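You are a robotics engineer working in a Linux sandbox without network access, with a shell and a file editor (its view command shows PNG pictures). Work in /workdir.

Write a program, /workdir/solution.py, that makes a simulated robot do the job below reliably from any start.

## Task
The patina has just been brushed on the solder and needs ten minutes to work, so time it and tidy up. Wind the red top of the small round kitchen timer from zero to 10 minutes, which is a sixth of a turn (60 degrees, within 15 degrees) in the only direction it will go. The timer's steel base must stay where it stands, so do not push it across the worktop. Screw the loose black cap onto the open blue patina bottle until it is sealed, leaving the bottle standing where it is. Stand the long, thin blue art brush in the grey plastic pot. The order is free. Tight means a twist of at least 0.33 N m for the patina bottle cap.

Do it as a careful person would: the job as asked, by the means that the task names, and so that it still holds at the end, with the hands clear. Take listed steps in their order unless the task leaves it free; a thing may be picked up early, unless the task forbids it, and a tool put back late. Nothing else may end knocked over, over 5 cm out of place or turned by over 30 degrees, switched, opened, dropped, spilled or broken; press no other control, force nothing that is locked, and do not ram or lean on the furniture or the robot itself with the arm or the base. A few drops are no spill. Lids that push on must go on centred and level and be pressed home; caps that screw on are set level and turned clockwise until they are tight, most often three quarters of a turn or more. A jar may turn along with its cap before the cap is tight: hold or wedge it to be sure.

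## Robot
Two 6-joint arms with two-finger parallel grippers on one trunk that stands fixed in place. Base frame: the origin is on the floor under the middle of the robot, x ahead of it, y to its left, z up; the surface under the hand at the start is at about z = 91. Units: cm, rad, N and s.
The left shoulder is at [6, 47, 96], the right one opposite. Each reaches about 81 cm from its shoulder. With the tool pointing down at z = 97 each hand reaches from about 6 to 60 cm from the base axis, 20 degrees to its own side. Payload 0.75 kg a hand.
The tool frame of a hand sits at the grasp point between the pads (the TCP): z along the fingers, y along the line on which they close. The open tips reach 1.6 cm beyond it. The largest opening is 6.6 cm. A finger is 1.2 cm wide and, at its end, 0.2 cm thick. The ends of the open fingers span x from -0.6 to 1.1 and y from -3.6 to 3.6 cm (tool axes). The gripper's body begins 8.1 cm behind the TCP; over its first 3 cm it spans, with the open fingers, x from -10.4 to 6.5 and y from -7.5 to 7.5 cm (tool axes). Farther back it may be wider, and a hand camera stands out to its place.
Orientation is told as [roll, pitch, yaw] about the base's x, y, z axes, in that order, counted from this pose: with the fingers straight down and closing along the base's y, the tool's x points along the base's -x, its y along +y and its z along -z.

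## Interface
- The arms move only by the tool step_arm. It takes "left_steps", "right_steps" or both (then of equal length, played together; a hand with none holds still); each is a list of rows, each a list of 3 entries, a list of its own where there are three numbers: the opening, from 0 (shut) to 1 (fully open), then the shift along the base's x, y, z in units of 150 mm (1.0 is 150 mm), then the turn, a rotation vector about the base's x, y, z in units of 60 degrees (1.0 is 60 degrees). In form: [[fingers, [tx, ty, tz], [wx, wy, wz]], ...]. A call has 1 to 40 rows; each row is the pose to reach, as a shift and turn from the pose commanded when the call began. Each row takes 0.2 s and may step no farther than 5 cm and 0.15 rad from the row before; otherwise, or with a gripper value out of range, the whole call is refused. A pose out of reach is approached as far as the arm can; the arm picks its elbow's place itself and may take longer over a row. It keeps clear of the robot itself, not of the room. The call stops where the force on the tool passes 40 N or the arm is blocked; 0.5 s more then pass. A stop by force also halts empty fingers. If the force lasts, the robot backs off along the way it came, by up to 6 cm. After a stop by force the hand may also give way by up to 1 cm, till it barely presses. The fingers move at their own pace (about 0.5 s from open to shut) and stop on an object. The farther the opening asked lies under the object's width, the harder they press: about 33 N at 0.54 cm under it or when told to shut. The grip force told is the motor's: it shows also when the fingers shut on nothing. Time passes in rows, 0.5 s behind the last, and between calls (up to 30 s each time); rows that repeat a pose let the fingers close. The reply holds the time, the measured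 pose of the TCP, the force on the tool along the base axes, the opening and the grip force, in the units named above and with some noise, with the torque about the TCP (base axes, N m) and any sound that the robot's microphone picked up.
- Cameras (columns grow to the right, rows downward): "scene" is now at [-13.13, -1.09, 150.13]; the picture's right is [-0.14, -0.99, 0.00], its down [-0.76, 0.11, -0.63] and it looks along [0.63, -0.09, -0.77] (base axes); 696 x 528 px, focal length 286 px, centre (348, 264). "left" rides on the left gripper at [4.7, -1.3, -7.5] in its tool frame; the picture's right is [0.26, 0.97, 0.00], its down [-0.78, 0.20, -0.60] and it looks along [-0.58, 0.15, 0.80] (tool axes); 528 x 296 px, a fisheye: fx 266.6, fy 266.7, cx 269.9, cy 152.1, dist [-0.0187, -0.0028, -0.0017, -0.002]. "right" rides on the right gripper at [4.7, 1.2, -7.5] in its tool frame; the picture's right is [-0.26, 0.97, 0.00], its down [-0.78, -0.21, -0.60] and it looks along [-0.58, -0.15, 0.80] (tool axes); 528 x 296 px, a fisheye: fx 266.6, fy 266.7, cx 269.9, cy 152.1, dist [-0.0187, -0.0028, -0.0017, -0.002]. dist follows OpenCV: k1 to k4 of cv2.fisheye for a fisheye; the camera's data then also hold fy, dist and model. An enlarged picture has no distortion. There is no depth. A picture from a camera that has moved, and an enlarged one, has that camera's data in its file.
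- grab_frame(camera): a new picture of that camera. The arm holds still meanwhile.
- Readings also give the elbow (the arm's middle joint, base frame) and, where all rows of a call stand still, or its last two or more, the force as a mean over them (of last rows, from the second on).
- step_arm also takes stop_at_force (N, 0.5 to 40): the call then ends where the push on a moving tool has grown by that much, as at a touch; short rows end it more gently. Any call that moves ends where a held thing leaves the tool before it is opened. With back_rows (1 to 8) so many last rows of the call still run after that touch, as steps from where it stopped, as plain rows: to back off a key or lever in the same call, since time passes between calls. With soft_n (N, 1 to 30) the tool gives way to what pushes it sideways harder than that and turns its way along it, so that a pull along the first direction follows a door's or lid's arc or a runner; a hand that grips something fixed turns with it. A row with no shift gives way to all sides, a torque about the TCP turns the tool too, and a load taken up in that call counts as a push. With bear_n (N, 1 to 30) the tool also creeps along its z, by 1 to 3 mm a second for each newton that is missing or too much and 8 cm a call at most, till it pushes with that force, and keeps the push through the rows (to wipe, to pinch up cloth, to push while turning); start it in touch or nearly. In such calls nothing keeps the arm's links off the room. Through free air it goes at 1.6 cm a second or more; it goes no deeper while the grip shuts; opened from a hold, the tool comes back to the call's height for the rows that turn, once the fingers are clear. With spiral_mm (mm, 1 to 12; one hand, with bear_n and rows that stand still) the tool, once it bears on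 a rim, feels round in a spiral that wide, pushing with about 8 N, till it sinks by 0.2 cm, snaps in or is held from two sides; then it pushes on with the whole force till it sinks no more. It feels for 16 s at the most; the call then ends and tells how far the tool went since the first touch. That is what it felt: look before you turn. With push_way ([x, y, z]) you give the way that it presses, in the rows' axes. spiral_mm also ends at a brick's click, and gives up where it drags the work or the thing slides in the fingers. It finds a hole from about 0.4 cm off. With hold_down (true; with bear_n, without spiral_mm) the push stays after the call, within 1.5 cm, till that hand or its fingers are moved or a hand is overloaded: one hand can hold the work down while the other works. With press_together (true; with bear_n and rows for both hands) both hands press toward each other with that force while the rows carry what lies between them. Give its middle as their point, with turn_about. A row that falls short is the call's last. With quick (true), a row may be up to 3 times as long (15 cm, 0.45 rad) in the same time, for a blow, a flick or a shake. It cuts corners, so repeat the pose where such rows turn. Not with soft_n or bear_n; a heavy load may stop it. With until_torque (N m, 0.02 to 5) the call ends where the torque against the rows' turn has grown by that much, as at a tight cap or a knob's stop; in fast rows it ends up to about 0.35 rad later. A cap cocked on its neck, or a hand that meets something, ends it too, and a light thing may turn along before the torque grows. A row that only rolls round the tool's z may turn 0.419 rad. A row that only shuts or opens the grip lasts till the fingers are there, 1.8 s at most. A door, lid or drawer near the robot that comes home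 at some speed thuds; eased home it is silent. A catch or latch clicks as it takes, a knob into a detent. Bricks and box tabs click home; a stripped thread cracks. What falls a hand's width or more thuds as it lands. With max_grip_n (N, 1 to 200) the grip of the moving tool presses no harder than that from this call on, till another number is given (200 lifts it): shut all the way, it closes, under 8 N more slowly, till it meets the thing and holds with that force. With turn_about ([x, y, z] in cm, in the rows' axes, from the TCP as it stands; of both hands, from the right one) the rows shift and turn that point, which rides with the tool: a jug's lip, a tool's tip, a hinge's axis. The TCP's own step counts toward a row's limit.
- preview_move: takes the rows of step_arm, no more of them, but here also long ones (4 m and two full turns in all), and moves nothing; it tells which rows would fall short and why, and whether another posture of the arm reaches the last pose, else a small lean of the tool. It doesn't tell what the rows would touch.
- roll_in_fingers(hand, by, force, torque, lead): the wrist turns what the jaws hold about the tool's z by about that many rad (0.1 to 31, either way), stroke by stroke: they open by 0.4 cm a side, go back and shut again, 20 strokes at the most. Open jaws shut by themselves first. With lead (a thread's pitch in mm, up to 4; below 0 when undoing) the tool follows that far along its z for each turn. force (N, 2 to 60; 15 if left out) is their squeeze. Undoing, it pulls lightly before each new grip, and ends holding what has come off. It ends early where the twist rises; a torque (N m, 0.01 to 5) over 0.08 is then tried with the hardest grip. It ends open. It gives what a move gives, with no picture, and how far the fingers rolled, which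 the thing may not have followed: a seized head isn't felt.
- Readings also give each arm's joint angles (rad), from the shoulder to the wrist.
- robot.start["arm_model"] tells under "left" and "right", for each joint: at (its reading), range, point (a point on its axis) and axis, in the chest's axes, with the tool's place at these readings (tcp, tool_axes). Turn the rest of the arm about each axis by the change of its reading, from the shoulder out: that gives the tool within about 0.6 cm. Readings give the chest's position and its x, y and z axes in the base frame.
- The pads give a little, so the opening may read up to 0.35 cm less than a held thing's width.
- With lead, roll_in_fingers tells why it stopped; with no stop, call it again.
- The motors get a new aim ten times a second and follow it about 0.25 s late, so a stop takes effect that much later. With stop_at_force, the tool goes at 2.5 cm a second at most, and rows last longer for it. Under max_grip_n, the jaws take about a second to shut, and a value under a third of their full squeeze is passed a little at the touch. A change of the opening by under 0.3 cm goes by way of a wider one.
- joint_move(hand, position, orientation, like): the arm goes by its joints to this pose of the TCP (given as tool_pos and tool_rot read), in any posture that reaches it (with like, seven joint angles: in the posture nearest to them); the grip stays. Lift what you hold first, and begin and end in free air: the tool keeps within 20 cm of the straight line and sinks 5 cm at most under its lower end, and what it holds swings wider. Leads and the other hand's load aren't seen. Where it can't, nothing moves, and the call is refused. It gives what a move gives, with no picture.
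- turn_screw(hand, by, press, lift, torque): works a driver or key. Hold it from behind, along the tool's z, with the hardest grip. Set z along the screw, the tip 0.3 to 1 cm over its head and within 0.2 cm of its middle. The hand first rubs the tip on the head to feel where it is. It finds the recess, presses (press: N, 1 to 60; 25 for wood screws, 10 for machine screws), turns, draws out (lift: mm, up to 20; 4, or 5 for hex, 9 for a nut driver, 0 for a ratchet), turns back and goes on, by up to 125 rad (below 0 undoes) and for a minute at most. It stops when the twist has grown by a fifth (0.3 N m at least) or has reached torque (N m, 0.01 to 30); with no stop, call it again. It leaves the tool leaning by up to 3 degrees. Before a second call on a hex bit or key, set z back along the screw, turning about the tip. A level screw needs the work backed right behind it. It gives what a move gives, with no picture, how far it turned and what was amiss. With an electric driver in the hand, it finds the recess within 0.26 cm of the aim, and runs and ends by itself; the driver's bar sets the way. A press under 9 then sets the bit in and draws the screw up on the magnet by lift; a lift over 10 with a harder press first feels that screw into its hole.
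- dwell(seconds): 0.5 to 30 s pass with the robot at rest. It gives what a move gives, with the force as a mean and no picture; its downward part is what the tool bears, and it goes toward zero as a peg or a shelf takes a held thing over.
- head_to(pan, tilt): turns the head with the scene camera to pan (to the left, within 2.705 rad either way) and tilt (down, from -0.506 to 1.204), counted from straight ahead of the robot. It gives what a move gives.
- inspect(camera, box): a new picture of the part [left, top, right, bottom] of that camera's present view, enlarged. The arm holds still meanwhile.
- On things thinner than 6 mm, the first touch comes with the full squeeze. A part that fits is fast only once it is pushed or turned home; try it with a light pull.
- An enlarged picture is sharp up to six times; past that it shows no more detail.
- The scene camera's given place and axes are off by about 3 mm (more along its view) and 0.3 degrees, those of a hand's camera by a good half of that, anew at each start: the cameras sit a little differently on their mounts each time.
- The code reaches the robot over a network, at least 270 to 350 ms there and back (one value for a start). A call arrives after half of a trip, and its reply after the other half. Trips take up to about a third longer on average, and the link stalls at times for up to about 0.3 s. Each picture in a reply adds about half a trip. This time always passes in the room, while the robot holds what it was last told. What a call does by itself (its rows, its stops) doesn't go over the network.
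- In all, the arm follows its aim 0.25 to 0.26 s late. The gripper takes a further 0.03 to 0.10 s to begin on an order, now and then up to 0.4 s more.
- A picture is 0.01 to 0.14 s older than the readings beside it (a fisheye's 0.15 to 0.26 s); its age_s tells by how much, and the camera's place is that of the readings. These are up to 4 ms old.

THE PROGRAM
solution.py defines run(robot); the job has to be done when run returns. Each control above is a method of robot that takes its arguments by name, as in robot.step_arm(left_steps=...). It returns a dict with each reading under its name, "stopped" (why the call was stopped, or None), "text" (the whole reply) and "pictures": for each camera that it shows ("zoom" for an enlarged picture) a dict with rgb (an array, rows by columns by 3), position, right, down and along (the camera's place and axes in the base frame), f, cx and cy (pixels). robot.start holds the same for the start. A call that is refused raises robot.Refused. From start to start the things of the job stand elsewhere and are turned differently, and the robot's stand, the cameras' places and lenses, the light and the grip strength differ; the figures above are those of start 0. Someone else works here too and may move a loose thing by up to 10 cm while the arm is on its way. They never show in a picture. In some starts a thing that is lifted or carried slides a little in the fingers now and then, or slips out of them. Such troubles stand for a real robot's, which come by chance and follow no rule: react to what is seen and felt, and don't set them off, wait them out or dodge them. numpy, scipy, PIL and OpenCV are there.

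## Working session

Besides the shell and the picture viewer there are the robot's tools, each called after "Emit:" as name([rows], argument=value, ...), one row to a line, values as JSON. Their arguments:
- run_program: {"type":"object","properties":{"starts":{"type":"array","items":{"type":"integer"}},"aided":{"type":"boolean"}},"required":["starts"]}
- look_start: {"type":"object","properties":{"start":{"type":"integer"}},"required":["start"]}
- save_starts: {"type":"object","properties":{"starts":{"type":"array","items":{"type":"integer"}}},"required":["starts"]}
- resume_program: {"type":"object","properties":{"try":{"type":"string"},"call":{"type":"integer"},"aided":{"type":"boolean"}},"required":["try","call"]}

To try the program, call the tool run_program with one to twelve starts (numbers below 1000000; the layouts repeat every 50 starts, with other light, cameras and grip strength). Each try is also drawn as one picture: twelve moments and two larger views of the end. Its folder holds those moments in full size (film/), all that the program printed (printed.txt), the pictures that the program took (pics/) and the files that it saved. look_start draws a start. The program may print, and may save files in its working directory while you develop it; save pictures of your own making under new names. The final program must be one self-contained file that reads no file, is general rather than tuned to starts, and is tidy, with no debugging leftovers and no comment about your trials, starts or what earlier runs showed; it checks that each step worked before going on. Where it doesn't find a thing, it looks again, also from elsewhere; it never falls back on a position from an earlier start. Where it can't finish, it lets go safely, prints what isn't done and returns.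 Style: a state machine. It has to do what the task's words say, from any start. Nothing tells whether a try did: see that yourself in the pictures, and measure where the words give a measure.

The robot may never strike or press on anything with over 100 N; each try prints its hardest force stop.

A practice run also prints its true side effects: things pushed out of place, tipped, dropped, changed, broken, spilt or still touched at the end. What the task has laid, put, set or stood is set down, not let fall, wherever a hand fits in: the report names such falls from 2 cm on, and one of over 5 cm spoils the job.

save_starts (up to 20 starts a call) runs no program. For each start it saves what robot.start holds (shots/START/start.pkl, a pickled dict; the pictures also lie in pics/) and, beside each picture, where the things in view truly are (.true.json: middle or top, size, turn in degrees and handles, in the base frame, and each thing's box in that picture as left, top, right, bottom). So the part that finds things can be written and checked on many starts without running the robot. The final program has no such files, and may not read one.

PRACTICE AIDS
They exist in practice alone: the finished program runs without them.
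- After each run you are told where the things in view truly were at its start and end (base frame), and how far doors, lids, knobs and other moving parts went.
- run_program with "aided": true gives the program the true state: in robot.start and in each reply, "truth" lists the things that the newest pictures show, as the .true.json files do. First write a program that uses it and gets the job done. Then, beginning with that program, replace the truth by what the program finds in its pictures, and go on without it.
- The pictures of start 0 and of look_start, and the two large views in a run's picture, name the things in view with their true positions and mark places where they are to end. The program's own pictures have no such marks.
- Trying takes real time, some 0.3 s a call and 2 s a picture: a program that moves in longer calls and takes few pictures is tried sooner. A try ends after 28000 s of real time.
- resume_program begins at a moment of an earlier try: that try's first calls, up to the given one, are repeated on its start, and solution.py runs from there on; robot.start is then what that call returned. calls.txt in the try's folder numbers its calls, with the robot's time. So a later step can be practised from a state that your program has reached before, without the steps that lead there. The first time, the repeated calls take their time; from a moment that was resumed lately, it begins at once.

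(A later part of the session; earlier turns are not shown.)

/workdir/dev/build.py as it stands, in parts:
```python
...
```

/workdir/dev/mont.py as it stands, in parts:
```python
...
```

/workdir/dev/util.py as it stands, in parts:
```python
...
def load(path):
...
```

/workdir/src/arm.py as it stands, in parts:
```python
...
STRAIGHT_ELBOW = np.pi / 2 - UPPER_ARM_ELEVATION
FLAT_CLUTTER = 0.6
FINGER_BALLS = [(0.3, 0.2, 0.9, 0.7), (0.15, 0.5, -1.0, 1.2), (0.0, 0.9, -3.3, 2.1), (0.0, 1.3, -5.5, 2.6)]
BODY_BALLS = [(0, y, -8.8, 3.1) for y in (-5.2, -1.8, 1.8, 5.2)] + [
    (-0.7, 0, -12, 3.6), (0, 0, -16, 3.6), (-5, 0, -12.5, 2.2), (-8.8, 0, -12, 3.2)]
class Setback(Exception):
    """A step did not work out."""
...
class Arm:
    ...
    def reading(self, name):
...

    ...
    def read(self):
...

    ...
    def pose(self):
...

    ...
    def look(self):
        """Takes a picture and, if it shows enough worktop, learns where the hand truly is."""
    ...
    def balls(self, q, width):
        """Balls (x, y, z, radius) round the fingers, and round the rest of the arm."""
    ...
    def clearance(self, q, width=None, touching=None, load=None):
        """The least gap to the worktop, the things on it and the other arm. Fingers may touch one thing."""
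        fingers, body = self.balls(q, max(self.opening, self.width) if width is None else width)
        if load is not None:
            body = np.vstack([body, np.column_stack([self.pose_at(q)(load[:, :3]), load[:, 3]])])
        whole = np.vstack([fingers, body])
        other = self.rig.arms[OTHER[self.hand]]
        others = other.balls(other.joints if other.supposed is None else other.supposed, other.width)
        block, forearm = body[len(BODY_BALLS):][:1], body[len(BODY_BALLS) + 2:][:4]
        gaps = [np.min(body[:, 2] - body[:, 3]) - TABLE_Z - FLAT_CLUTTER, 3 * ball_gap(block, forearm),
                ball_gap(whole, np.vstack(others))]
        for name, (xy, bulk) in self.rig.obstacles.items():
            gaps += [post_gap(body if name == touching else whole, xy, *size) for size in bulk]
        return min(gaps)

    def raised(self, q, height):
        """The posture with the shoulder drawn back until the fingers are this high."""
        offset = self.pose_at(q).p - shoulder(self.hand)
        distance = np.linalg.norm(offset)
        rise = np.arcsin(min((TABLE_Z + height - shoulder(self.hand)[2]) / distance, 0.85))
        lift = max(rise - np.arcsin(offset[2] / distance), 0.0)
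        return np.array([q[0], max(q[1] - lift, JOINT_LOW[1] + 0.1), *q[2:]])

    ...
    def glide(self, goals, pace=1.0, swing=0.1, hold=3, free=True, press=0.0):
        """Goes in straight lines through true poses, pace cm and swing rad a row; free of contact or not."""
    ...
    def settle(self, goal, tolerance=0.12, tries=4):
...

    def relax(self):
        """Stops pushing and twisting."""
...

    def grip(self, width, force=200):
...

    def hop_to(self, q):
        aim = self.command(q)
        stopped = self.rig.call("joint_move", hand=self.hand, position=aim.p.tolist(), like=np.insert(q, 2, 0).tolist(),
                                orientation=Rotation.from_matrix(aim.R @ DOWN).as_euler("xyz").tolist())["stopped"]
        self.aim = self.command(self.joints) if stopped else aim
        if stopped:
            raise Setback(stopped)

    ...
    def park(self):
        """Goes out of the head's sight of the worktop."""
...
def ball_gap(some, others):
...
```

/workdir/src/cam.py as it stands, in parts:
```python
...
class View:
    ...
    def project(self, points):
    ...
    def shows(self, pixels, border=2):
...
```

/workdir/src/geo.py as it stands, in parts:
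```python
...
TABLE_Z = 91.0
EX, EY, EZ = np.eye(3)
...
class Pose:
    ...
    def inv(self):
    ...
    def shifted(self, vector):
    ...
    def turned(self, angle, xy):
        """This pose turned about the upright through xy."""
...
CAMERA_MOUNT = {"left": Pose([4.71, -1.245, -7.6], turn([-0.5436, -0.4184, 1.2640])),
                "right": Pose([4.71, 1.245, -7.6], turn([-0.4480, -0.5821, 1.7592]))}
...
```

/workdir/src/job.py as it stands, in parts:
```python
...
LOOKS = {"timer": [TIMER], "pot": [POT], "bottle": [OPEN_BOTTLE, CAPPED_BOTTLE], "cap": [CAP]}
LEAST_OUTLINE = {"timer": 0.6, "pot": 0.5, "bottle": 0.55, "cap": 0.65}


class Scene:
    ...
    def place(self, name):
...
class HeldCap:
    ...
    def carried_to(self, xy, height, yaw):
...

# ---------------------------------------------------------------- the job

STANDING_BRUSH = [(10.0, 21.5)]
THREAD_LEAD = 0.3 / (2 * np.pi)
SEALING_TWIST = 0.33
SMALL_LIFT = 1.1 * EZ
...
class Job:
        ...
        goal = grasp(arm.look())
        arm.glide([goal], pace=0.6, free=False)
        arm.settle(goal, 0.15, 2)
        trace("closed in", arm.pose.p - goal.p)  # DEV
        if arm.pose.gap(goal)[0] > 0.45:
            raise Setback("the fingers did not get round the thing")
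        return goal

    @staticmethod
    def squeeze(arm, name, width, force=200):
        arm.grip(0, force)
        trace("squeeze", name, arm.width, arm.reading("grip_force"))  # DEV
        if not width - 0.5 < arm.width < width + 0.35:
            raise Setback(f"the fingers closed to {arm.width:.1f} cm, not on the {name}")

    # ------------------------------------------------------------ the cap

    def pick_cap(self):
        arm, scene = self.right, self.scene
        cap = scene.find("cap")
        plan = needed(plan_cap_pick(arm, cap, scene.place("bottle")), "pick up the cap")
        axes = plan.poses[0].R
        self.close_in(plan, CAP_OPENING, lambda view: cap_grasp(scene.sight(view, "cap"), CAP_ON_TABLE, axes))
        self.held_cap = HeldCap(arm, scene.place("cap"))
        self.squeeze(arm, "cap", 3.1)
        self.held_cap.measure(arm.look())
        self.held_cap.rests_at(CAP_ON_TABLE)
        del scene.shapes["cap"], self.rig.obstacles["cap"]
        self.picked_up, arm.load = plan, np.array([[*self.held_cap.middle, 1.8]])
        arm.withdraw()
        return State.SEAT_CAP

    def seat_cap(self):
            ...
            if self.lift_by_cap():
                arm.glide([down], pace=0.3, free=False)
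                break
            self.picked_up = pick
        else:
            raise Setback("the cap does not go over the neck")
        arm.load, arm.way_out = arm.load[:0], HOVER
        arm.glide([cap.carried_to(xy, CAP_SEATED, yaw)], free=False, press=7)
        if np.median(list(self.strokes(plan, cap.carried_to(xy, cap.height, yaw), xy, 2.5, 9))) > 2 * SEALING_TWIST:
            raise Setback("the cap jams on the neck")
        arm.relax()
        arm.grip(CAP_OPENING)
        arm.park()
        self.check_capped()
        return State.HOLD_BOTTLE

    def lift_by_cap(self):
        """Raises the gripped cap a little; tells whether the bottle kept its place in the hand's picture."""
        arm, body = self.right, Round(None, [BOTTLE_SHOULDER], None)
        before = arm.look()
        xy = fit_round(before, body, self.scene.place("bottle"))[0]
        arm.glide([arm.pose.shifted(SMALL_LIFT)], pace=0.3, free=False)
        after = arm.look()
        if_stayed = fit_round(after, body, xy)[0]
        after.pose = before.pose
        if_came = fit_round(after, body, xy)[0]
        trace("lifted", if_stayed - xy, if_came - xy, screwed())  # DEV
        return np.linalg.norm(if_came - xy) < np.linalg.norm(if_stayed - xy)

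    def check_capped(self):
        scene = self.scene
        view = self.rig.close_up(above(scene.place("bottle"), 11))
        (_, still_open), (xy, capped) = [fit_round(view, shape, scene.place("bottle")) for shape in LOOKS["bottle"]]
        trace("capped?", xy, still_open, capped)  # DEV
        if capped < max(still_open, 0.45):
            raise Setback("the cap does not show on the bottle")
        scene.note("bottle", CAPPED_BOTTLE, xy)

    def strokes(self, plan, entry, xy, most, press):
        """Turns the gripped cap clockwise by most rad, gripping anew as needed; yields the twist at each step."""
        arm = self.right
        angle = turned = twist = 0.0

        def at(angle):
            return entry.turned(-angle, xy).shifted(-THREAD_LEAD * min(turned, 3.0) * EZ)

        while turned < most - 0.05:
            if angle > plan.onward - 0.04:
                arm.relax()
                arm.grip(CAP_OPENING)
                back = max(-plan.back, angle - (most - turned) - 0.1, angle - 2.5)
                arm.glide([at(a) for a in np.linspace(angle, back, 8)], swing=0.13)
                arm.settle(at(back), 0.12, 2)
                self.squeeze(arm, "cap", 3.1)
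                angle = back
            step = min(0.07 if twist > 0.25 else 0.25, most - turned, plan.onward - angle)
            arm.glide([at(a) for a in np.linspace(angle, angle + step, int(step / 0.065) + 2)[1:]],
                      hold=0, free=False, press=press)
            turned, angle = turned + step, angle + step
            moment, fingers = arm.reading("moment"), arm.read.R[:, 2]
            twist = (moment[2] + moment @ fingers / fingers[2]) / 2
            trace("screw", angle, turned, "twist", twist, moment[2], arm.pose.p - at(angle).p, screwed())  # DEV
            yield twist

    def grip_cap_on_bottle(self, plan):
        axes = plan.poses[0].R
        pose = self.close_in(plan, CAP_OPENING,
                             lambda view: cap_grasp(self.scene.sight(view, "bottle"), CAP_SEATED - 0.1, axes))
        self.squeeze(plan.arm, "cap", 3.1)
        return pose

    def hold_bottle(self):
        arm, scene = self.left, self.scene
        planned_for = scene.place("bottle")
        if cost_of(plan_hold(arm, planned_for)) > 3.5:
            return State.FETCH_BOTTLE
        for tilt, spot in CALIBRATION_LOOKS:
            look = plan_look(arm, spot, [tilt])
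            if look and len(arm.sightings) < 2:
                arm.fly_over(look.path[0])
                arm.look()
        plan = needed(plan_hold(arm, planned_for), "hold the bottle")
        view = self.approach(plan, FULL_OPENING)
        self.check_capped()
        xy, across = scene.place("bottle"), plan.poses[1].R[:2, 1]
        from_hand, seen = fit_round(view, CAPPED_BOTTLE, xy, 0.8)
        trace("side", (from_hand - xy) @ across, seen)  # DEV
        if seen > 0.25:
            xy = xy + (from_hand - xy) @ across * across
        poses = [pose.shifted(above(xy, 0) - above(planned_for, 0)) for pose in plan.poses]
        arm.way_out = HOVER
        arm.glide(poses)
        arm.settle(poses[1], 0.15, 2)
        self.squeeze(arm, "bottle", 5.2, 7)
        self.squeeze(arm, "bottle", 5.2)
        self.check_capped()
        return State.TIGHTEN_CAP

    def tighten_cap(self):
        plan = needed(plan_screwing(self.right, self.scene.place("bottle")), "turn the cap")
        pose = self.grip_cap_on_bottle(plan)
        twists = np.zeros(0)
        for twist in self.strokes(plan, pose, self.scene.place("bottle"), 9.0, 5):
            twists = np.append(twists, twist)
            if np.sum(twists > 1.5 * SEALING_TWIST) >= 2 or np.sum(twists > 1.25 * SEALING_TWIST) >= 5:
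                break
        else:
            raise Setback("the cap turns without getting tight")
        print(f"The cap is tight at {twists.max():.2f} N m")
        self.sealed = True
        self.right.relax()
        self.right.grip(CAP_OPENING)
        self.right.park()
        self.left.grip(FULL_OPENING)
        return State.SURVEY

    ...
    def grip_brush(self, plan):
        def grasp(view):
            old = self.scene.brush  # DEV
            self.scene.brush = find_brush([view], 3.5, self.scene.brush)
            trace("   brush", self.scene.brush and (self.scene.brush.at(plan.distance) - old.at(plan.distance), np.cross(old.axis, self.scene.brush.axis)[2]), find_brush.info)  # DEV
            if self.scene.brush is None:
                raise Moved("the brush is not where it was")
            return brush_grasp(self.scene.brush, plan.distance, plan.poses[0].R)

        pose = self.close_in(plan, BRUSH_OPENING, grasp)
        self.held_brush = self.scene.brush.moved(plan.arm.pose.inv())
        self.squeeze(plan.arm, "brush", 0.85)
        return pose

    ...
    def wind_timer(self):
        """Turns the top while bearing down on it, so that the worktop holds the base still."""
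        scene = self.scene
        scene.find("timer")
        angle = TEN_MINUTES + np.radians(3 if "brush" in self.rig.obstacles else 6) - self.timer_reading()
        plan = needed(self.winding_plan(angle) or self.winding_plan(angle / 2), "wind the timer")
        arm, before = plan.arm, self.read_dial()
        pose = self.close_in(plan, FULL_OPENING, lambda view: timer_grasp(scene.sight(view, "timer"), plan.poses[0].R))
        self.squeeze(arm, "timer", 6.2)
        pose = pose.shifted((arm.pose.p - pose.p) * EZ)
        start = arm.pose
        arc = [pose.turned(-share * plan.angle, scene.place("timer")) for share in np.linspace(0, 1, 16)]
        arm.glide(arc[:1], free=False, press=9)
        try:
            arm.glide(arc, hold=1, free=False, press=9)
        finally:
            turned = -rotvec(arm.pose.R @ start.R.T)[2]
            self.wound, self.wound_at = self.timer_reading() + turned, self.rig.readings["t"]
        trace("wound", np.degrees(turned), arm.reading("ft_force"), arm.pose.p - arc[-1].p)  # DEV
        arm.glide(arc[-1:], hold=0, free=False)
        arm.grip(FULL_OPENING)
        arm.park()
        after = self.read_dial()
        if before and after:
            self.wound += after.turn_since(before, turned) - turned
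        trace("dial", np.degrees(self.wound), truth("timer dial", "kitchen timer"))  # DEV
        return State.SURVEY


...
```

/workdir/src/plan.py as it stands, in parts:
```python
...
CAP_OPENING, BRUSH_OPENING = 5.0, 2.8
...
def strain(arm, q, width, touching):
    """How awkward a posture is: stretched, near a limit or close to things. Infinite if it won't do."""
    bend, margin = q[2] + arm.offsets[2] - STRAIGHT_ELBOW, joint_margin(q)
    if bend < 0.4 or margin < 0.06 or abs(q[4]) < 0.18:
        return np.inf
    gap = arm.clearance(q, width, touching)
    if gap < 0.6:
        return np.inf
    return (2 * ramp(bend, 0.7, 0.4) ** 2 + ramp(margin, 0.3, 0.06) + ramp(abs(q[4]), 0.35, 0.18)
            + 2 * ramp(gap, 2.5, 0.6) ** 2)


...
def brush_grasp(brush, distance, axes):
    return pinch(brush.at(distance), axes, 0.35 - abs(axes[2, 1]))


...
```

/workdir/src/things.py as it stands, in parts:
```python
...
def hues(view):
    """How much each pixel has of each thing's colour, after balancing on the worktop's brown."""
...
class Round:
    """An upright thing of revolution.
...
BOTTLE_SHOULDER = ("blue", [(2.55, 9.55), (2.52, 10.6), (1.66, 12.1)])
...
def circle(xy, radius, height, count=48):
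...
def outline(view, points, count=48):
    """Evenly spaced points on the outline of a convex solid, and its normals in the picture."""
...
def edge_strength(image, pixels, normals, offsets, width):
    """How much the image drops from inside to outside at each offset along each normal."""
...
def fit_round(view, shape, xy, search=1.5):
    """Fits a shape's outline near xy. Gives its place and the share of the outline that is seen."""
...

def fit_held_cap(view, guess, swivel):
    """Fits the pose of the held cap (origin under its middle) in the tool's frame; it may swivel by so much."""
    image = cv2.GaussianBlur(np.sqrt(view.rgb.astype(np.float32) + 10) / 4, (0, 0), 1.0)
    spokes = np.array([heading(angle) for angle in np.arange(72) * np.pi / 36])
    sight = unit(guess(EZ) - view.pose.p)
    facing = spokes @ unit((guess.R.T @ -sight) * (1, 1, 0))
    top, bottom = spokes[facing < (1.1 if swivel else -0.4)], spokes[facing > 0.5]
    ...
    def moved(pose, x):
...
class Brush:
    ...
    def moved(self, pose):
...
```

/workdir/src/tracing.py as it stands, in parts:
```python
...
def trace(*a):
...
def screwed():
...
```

```bash
cd /workdir && for r in 20 35 34; do grep -B3 -m1 SETBACK runs/027_start$r/trace.txt | cut -c1-200; grep -E "plan (set the cap|turn the cap)" runs/027_start$r/trace.txt | cut -c1-200; done; grep -B14 -m1 SETBACK runs/027_start17/trace.txt | cut -c1-200; grep -E "MOVED" runs/027*/trace.txt | cut -c1-200
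```

```text
68 97    glide right [-1 -5 9 -1 -10 -5] [-1 1 -1 1 1 1] [0.03 -0.13 -0.04] F [-2.7 -2.8 5]
68 97 screw 2.50 2.50 twist 0.07 0.09 [0.03 -0.13 -0.02] (rel 136 [0 0 14.5] b [41.6 -26.6 98.4 -61 0])
71 101    glide right [-2 3 0 1 -4 -3] [1 1 -1 -1 1 -1] [0.11 -0 -0.12] F [5.8 3.9 2.9]
71 101 SETBACK SEAT_CAP the right arm has no clear way
31 35 plan set the cap on right 0.60 [0.53 0.09 1.28 -0.03 1.64 0.03] tilt 0.15 {cost:0.60 tilt:0.15 back:2.50 onward:2.50}
72 104    glide right [0 -2 4 -3 0 -3] [1 -1 1 -1 1 1] [-0.05 -0.08 -0.04] F [-0.7 -0.6 4.8]
72 104 screw 2.50 2.50 twist 0.03 0.03 [-0.05 -0.08 -0.03] (rel 134 [0 0 14.5] b [45 -24.5 98.4 36 0])
75 109    glide right [-1 -5 -1 0 3 -1] [0 1 -1 0 1 0] [-0.14 -0.1 0.27] F [-17.3 -10.1 -13.3]
75 109 SETBACK SEAT_CAP the right arm has no clear way
32 36 plan set the cap on right 0.28 [0.53 0.41 0.81 -0.01 1.93 0.02] tilt 0.00 {cost:0.28 tilt:-0.00 back:2.70 onward:2.70}
120 187    glide right [1 -1 -1 0 1 -35] [-1 1 0 0 0 1] [0 0.03 0.02] F [1 -0.5 3.4]
120 187 screw 2.78 2.78 twist 0.55 0.55 [0 0.03 0.02] (rel 260 [0.1 0 14.4] b [31.1 -26.4 98.4 14 0])
123 192    glide right [0 -2 -3 0 -1 -2] [0 1 -1 0 1 0] [-0.01 0.02 0.14] F [6.4 5.6 7]
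123 192 SETBACK TIGHTEN_CAP the right arm has no clear way
30 34 plan set the cap on right -0.01 [0.35 -0.28 1.68 -0.04 1.73 -0.01] tilt 0.00 {cost:-0.01 tilt:-0.00 back:2.80 onward:2.80}
97 148 plan turn the cap right 0.00 [0.7 -0.09 1.49 -0.04 1.73 -0.01] tilt 0.00 {cost:0.00 tilt:0.00 back:2.80 onward:2.80}
143 203 plan pick up the brush left 0.43 [0.11 0.58 0.98 0.02 1.37 0.16] tilt 0.20 {cost:0.43 distance:13.50}
146 213    look left [0.1 -0.21 0.15] [-0.05 -0.04 -0.07] (162 121 0.00)
148 217    glide left [-2 -1 4 -1 -2 -4] [0 1 1 1 -1 0] [0.02 0.13 -0.01] F [-3 0.4 -3]
149 217    look left [-0.15 0.05 0.17] [0.16 0.25 0.14] (125 95 0.00)
149 217    brush ([-0.33 -0 0] 0.01) (15.60)
150 220    glide left [-2 2 0 0 2 -4] [1 1 1 1 -1 1] [-0.01 0.04 -0.16] F [-9.1 1 -4]
151 222    glide left [0 -1 4 -5 -5 4] [1 -1 0 0 -1 1] [0.02 0.03 -0.08] F [-4.9 1 -3.8]
152 222    look left [-0.04 -0.01 0.02] [0.04 0.27 -0.08] (150 117 0.00)
152 222    brush ([-0.16 0.01 0] -0.00) (15.40)
153 225    glide left [4 -4 -3 -3 4 1] [-1 1 1 1 -1 -1] [-0 -0.13 0.3] F [-4 -0.1 -0.7]
154 227    glide left [4 -4 1 -3 -1 6] [-1 1 1 1 -1 0] [-0.01 -0.14 0.22] F [-4.5 0 -2.2]
155 229    glide left [4 -3 -3 -3 3 2] [-1 1 -1 1 1 -1] [-0 -0.16 0.2] F [-1 -0.2 -0.9]
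155 229 closed in [-0 -0.16 0.2]
156 230 squeeze brush 0.00 25.60
156 230 SETBACK PICK_BRUSH the fingers closed to 0.0 cm, not on the brush
```

```bash
cd /workdir && cat > dev/t_lift.py <<'E'
from util import *
for d in sorted(glob.glob('/workdir/runs/027*')):
    ps=sorted(glob.glob(d+'/pics/*right.png')); vs=[load(p) for p in ps]; out=[]
    for p,a,b in zip(ps,vs,vs[1:]):
        dd=b.told.p-a.told.p
        if 0.6<dd[2]<1.5 and np.linalg.norm(dd[:2])<.4:
            tool=a.told@CAMERA_MOUNT['right'].inv(); c=tool([.25,0,1.2]); c=c-3.5*EZ
            px=a.project(c); r=3.4*a.focal[0]/np.linalg.norm(c-a.told.p)
            m=np.zeros(a.rgb.shape[:2],np.uint8); cv2.circle(m,tuple(int(x) for x in px),int(r),1,-1)
            A,B=[(hues(v)['blue']>.5)&(m>0) for v in (a,b)]
            out.append((os.path.basename(p)[:3],int(A.sum()),round((A^B).sum()/(A|B).sum(),3)))
    print(d[-12:],out)
E
python3 dev/t_lift.py; for r in 12 34 17 3; do grep " screw " runs/027_start$r/trace.txt | head -10 | sed -E 's/.*twist ([^ ]+) [^ ]+ \[[^ ]+ [^ ]+ ([^ ]+)\].*rel ([0-9]+).* ([^ ]+) [^ ]+$/\1,z\2,r\3,b\4/' | tr '\n' ' '; echo; grep -B1 " screw " runs/027_start$r/trace.txt | grep glide | head -10 | sed -E 's/.* ([^ ]+)\]$/\1/' | tr '\n' ' '; echo; done
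```

```text
/027_start12 [('098', 2511, 0.097), ('194', 3059, 0.193)]
/027_start17 []
s/027_start2 [('060', 2107, 0.682)]
/027_start20 [('056', 4320, 0.29)]
/027_start23 []
s/027_start3 []
/027_start30 [('062', 4854, 0.357), ('078', 4712, 0.364), ('094', 4846, 0.351), ('148', 2200, 0.356), ('235', 3065, 0.461), ('264', 2222, 0.081)]
/027_start34 [('085', 1804, 0.147)]
/027_start35 [('060', 3621, 0.193)]
s/027_start8 []
0.11,z0.01,r3,b-85 0.07,z-0.02,r8,b-94 0.10,z-0.01,r18,b-98 0.07,z-0.01,r29,b-101 0.02,z-0.01,r44,b-101 0.08,z-0.02,r57,b-102 0.07,z-0.02,r64,b-110 0.08,z-0.01,r78,b-110 0.06,z-0,r92,b-110 0.08,z-0.02,r106,b-110 
11.3 13.5 12.2 9.3 0.5 9.4 13.2 8.6 12.5 9.9 
0.03,z-0.01,r1,b40 0.07,z-0.01,r12,b37 0.08,z-0.03,r24,b35 0.09,z-0.03,r35,b32 0.04,z-0.03,r50,b32 0.09,z-0.03,r62,b30 0.07,z-0.03,r73,b26 0.01,z-0.06,r80,b19 0.09,z-0.05,r94,b19 0.06,z-0.05,r108,b19 
8.5 8.3 9.6 6.1 8.3 7.8 9.8 9.7 8.6 5.2 
0.09,z-0.02,r14,b-133 0.08,z-0.02,r27,b-134 0.04,z-0.04,r34,b-142 0.05,z-0.04,r45,b-145 0.03,z-0.03,r59,b-145 0.08,z-0.04,r70,b-149 0.05,z-0.02,r82,b-151 0.03,z-0.02,r91,b-156 0.04,z-0.02,r102,b-160 0.07,z-0.03,r116,b-160 
9.3 6.9 6.4 5 17.1 2.8 8.8 8.1 10.5 9.4 
0.05,z-0.01,r13,b129 0.07,z-0.03,r27,b129 0.03,z-0,r41,b129 0.11,z-0.02,r55,b128 0.07,z-0.01,r68,b127 0.07,z-0.03,r82,b127 0.06,z-0.03,r97,b127 0.11,z-0.04,r108,b124 0.07,z-0.04,r121,b123 0.05,z-0.06,r136,b123 
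13.8 9.6 9.6 13.8 9.9 13.7 3.8 8.9 7.2 9 
```

```bash
cd /workdir && R=runs; ls $R/027_start30/pics | grep -E "^23[5-9].*png"; ls $R/027_start35/pics | grep -E "^06.*png"; python3 dev/mont.py pics/m1.png 2 1 $R/027_start30/pics/23[5-9]_right.png $R/027_start35/pics/06[0-3]_right.png
```

```text
235_right.png
237_right.png
060_right.png
062_right.png
063_right.png
065_zoom.png
066_zoom.png
```

View /workdir/pics/m1.png

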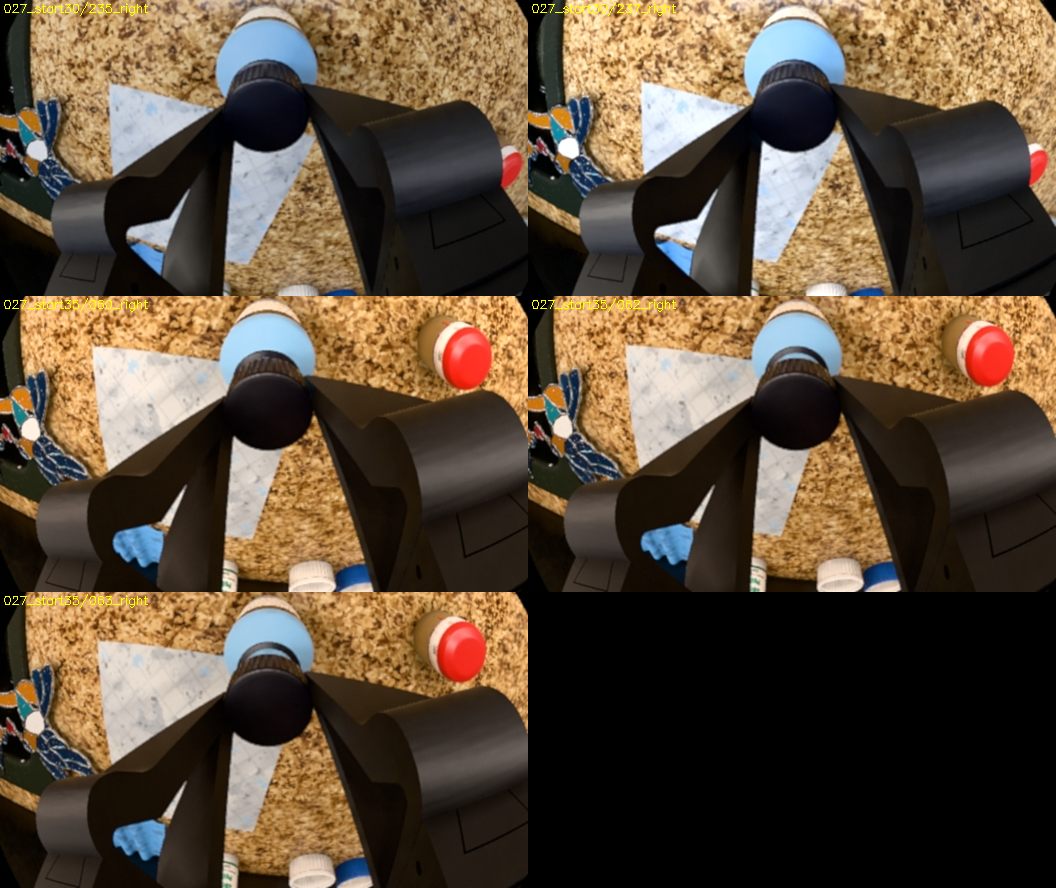

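```bash
cd /workdir && python3 - <<'E'
p='src/things.py'; s=open(p).read()
s=s.replace('''def fit_held_cap(''','''def outline_kept(before, after, part, xy):
    """The share of a part's visible outline that lies on the same pixels in two pictures."""
    colour, rings = part
    edge, normals = outline(before, np.vstack([circle(xy, *ring) for ring in rings]), 96)
    pixels, offsets = before.project(edge), np.linspace(-8, 8, 65)
    first, second = [edge_strength(hues(view)[colour], pixels, normals, offsets, 2.0) for view in (before, after)]
    visible = (first.max(axis=1) > 0.3) & before.shows(pixels)
    kept = (second.max(axis=1) > 0.2) & (np.abs(offsets[first.argmax(axis=1)] - offsets[second.argmax(axis=1)]) < 1.3)
    return np.sum(visible & kept) / max(visible.sum(), 1)


def fit_held_cap(''')
open(p,'w').write(s)
E
cat > dev/t_lift.py <<'E'
from util import *
for d in sorted(glob.glob('/workdir/runs/027*')):
    ps=sorted(glob.glob(d+'/pics/*right.png')); vs=[load(p) for p in ps]; out=[]
    for p,a,b in zip(ps,vs,vs[1:]):
        dd=b.told.p-a.told.p
        if 0.6<dd[2]<1.5 and np.linalg.norm(dd[:2])<.4:
            tool=a.told@CAMERA_MOUNT['right'].inv(); c=tool([.25,0,1.2]); r=[]
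            for h in (14.5,15.6):
                a.pose=a.told.shifted((91+h-c[2])*EZ)
                xy,seen=fit_round(a,Round(None,[BOTTLE_SHOULDER],None),c[:2]); r.append((round(seen,2),round(float(outline_kept(a,b,BOTTLE_SHOULDER,xy)),2)))
            out.append((os.path.basename(p)[:3],r))
    print(d[-12:],out)
E
python3 dev/t_lift.py
```

```text
/027_start12 [('098', [(0.65, 1.0), (0.46, 1.0)]), ('194', [(0.62, 1.0), (0.44, 1.0)])]
/027_start17 []
s/027_start2 [('060', [(0.21, 0.23), (0.17, 0.52)])]
/027_start20 [('056', [(0.35, 0.15), (0.65, 0.14)])]
/027_start23 []
s/027_start3 []
/027_start30 [('062', [(0.27, 0.14), (0.46, 0.13)]), ('078', [(0.25, 0.19), (0.38, 0.17)]), ('094', [(0.25, 0.14), (0.48, 0.18)]), ('148', [(0.62, 1.0), (0.44, 1.0)]), ('235', [(0.6, 1.0), (0.48, 1.0)]), ('264', [(0.62, 1.0), (0.44, 1.0)])]
/027_start34 [('085', [(0.52, 1.0), (0.52, 1.0)])]
/027_start35 [('060', [(0.48, 0.51), (0.67, 0.52)])]
s/027_start8 []
```

```bash
cd /workdir && python3 - <<'E'
p='src/job.py'; s=open(p).read()
a=s.index('    def lift_by_cap'); b=s.index('    def check_capped')
s=s[:a]+'''    def lift_by_cap(self):
        """Raises the gripped cap a little; tells whether the bottle came up with it."""
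        arm = self.right
        before = arm.look()
        arm.glide([arm.pose.shifted(SMALL_LIFT)], pace=0.3, free=False)
        kept = outline_kept(before, arm.look(), BOTTLE_SHOULDER, self.scene.place("bottle"))
        trace("lifted", kept, screwed())  # DEV
        return kept > 0.8

'''+s[b:]
a=s.index('    def strokes('); b=s.index('    def grip_cap_on_bottle')
s=s[:a]+s[b:]
s=s.replace('''# ---------------------------------------------------------------- the job

STANDING_BRUSH = [(10.0, 21.5)]
THREAD_LEAD = 0.3 / (2 * np.pi)
''','''class Screwing:
    """Turning the gripped cap about the neck at xy, from the pose in which the hand came to it."""

    def __init__(self, plan, entry, xy):
        self.plan, self.arm, self.entry, self.xy = plan, plan.arm, entry, xy
        self.angle = self.turned = 0.0

    def at(self, angle):
        return self.entry.turned(-angle, self.xy).shifted(-THREAD_LEAD * min(self.turned, 3.5) * EZ)

    def twists(self, most, press):
        """Turns clockwise by most rad, gripping anew as needed; yields the twist at each step."""
        arm, plan, twist = self.arm, self.plan, 0.0
        while self.turned < most - 0.05:
            if self.angle > plan.onward - 0.04:
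                self.let_go(max(-plan.back, self.angle - min(most - self.turned + 0.1, 2.5)))
                arm.settle(self.at(self.angle), 0.12, 2)
                arm.squeeze("cap")
            step = min(0.07 if twist > 0.25 else 0.25, most - self.turned, plan.onward - self.angle)
            angles = np.linspace(self.angle, self.angle + step, int(step / 0.065) + 2)[1:]
            arm.glide(map(self.at, angles), hold=0, free=False, press=press)
            self.turned, self.angle = self.turned + step, self.angle + step
            moment, fingers = arm.reading("moment"), arm.read.R[:, 2]
            twist = (moment[2] + moment @ fingers / fingers[2]) / 2
            trace("screw", self.angle, self.turned, "twist", twist, moment[2], arm.pose.p - self.at(self.angle).p, screwed())  # DEV
            yield twist

    def let_go(self, angle=0.0):
        """Opens the fingers and turns them back to this angle."""
        self.arm.relax()
        self.arm.grip(CAP_OPENING)
        self.arm.glide(map(self.at, np.linspace(self.angle, angle, 10)), swing=0.13)
        self.angle = angle


# ---------------------------------------------------------------- the job

STANDING_BRUSH = [(10.0, 21.5)]
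''')
s=s.replace('''LEAST_OUTLINE = {"timer": 0.6, "pot": 0.5, "bottle": 0.55, "cap": 0.65}
''','''LEAST_OUTLINE = {"timer": 0.6, "pot": 0.5, "bottle": 0.55, "cap": 0.65}
THREAD_LEAD = 0.3 / (2 * np.pi)
''')
s=s.replace('''        if np.median(list(self.strokes(plan, cap.carried_to(xy, cap.height, yaw), xy, 2.5, 9))) > 2 * SEALING_TWIST:
            raise Setback("the cap jams on the neck")
        arm.relax()
        arm.grip(CAP_OPENING)
''','''        screwing = Screwing(plan, cap.carried_to(xy, cap.height, yaw), xy)
        if any(twist > 2 * SEALING_TWIST for twist in screwing.twists(1.4, 12)):
            raise Setback("the cap jams on the neck")
        screwing.let_go()
''')
s=s.replace('''        pose = self.grip_cap_on_bottle(plan)
        twists = np.zeros(0)
        for twist in self.strokes(plan, pose, self.scene.place("bottle"), 9.0, 5):
''','''        screwing = Screwing(plan, self.grip_cap_on_bottle(plan), self.scene.place("bottle"))
        twists = np.zeros(0)
        for twist in screwing.twists(9.0, 5):
''')
s=s.replace('''        self.right.relax()
        self.right.grip(CAP_OPENING)
        self.right.park()
''','''        screwing.let_go()
        self.right.park()
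''')
a=s.index('    @staticmethod\n    def squeeze'); b=s.index('    # ------------------------------------------------------------ the cap')
s=s[:a]+s[b:]
s=s.replace('self.squeeze(arm, "cap", 3.1)','arm.squeeze("cap")').replace('self.squeeze(plan.arm, "cap", 3.1)','plan.arm.squeeze("cap")')
s=s.replace('self.squeeze(arm, "bottle", 5.2, 7)','arm.squeeze("bottle", 7)').replace('self.squeeze(arm, "bottle", 5.2)','arm.squeeze("bottle")')
s=s.replace('self.squeeze(arm, "timer", 6.2)','arm.squeeze("timer")')
s=s.replace('''        self.held_brush = self.scene.brush.moved(plan.arm.pose.inv())
        self.squeeze(plan.arm, "brush", 0.85)
''','''        plan.arm.glide([pose], free=False, press=4)
        trace("touch", plan.arm.pose.p - pose.p, plan.arm.reading("ft_force"))  # DEV
        self.held_brush = self.scene.brush.moved(plan.arm.pose.inv())
        plan.arm.squeeze("brush")
''')
open(p,'w').write(s)
p='src/arm.py'; s=open(p).read()
s=s.replace('''    def hop_to(self, q):''','''    def squeeze(self, name, force=200):
        self.grip(0, force)
        trace("squeeze", name, self.width, self.reading("grip_force"))  # DEV
        if not -0.5 < self.width - GRIP_WIDTHS[name] < 0.35:
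            raise Setback(f"the fingers closed to {self.width:.1f} cm, not on the {name}")

    def hop_to(self, q):''')
s=s.replace('''FLAT_CLUTTER = 0.6
''','''FLAT_CLUTTER = 0.6
GRIP_WIDTHS = {"cap": 3.1, "bottle": 5.2, "brush": 0.85, "timer": 6.2}
''')
s=s.replace('''        block, forearm = body[len(BODY_BALLS):][:1], body[len(BODY_BALLS) + 2:][:4]
        gaps = [np.min(body[:, 2] - body[:, 3]) - TABLE_Z - FLAT_CLUTTER, 3 * ball_gap(block, forearm),
                ball_gap(whole, np.vstack(others))]
''','''        gaps = [np.min(body[:, 2] - body[:, 3]) - TABLE_Z - FLAT_CLUTTER, ball_gap(whole, np.vstack(others))]
''')
s=s.replace('''    def raised(self, q, height):''','''    def wrist_gap(self, q):
        """The gap between the block that stands out from the gripper and the forearm."""
        body = self.balls(q, 0.0)[1][len(BODY_BALLS):]
        return ball_gap(body[:1], body[2:6])

    def raised(self, q, height):''')
open(p,'w').write(s)
p='src/plan.py'; s=open(p).read()
s=s.replace('gap = arm.clearance(q, width, touching)','gap = min(arm.clearance(q, width, touching), 3 * arm.wrist_gap(q))')
s=s.replace('0.35 - abs(axes[2, 1])','BRUSH_RADIUS - abs(axes[2, 1])')
open(p,'w').write(s)
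E
cat dev/fake.py | head -50; python3 dev/build.py dev
```

```text
from util import *
from plan import *
from layouts import layout
class Fake:
    start=pickle.load(open('/workdir/shots/0/start.pkl','rb'))
def fake_rig(s,rig=Rig(Fake())):
    T=layout(s); rig.readings=dict(Fake.start)
    for h in SIDE: rig.readings[h+'_joint angles']=np.insert(postures(h,Pose([25,55*SIDE[h],120],DOWN))[0],2,0)
    X={k:np.array(T[n]['centre'][:2]) for k,n in {'timer':'kitchen timer','bottle':'patina bottle','cap':'patina bottle cap','pot':'brush pot'}.items()}
    rig.obstacles={k:(X[k],S.bulk) for k,S in (('timer',TIMER),('bottle',CAPPED_BOTTLE),('pot',POT))}
    t=T['patina brush']; u=heading(np.radians(t['yaw'])); X['brush']=Brush(above(t['centre'],.45)-11.25*u,u)
    return rig,X
1815 lines
```

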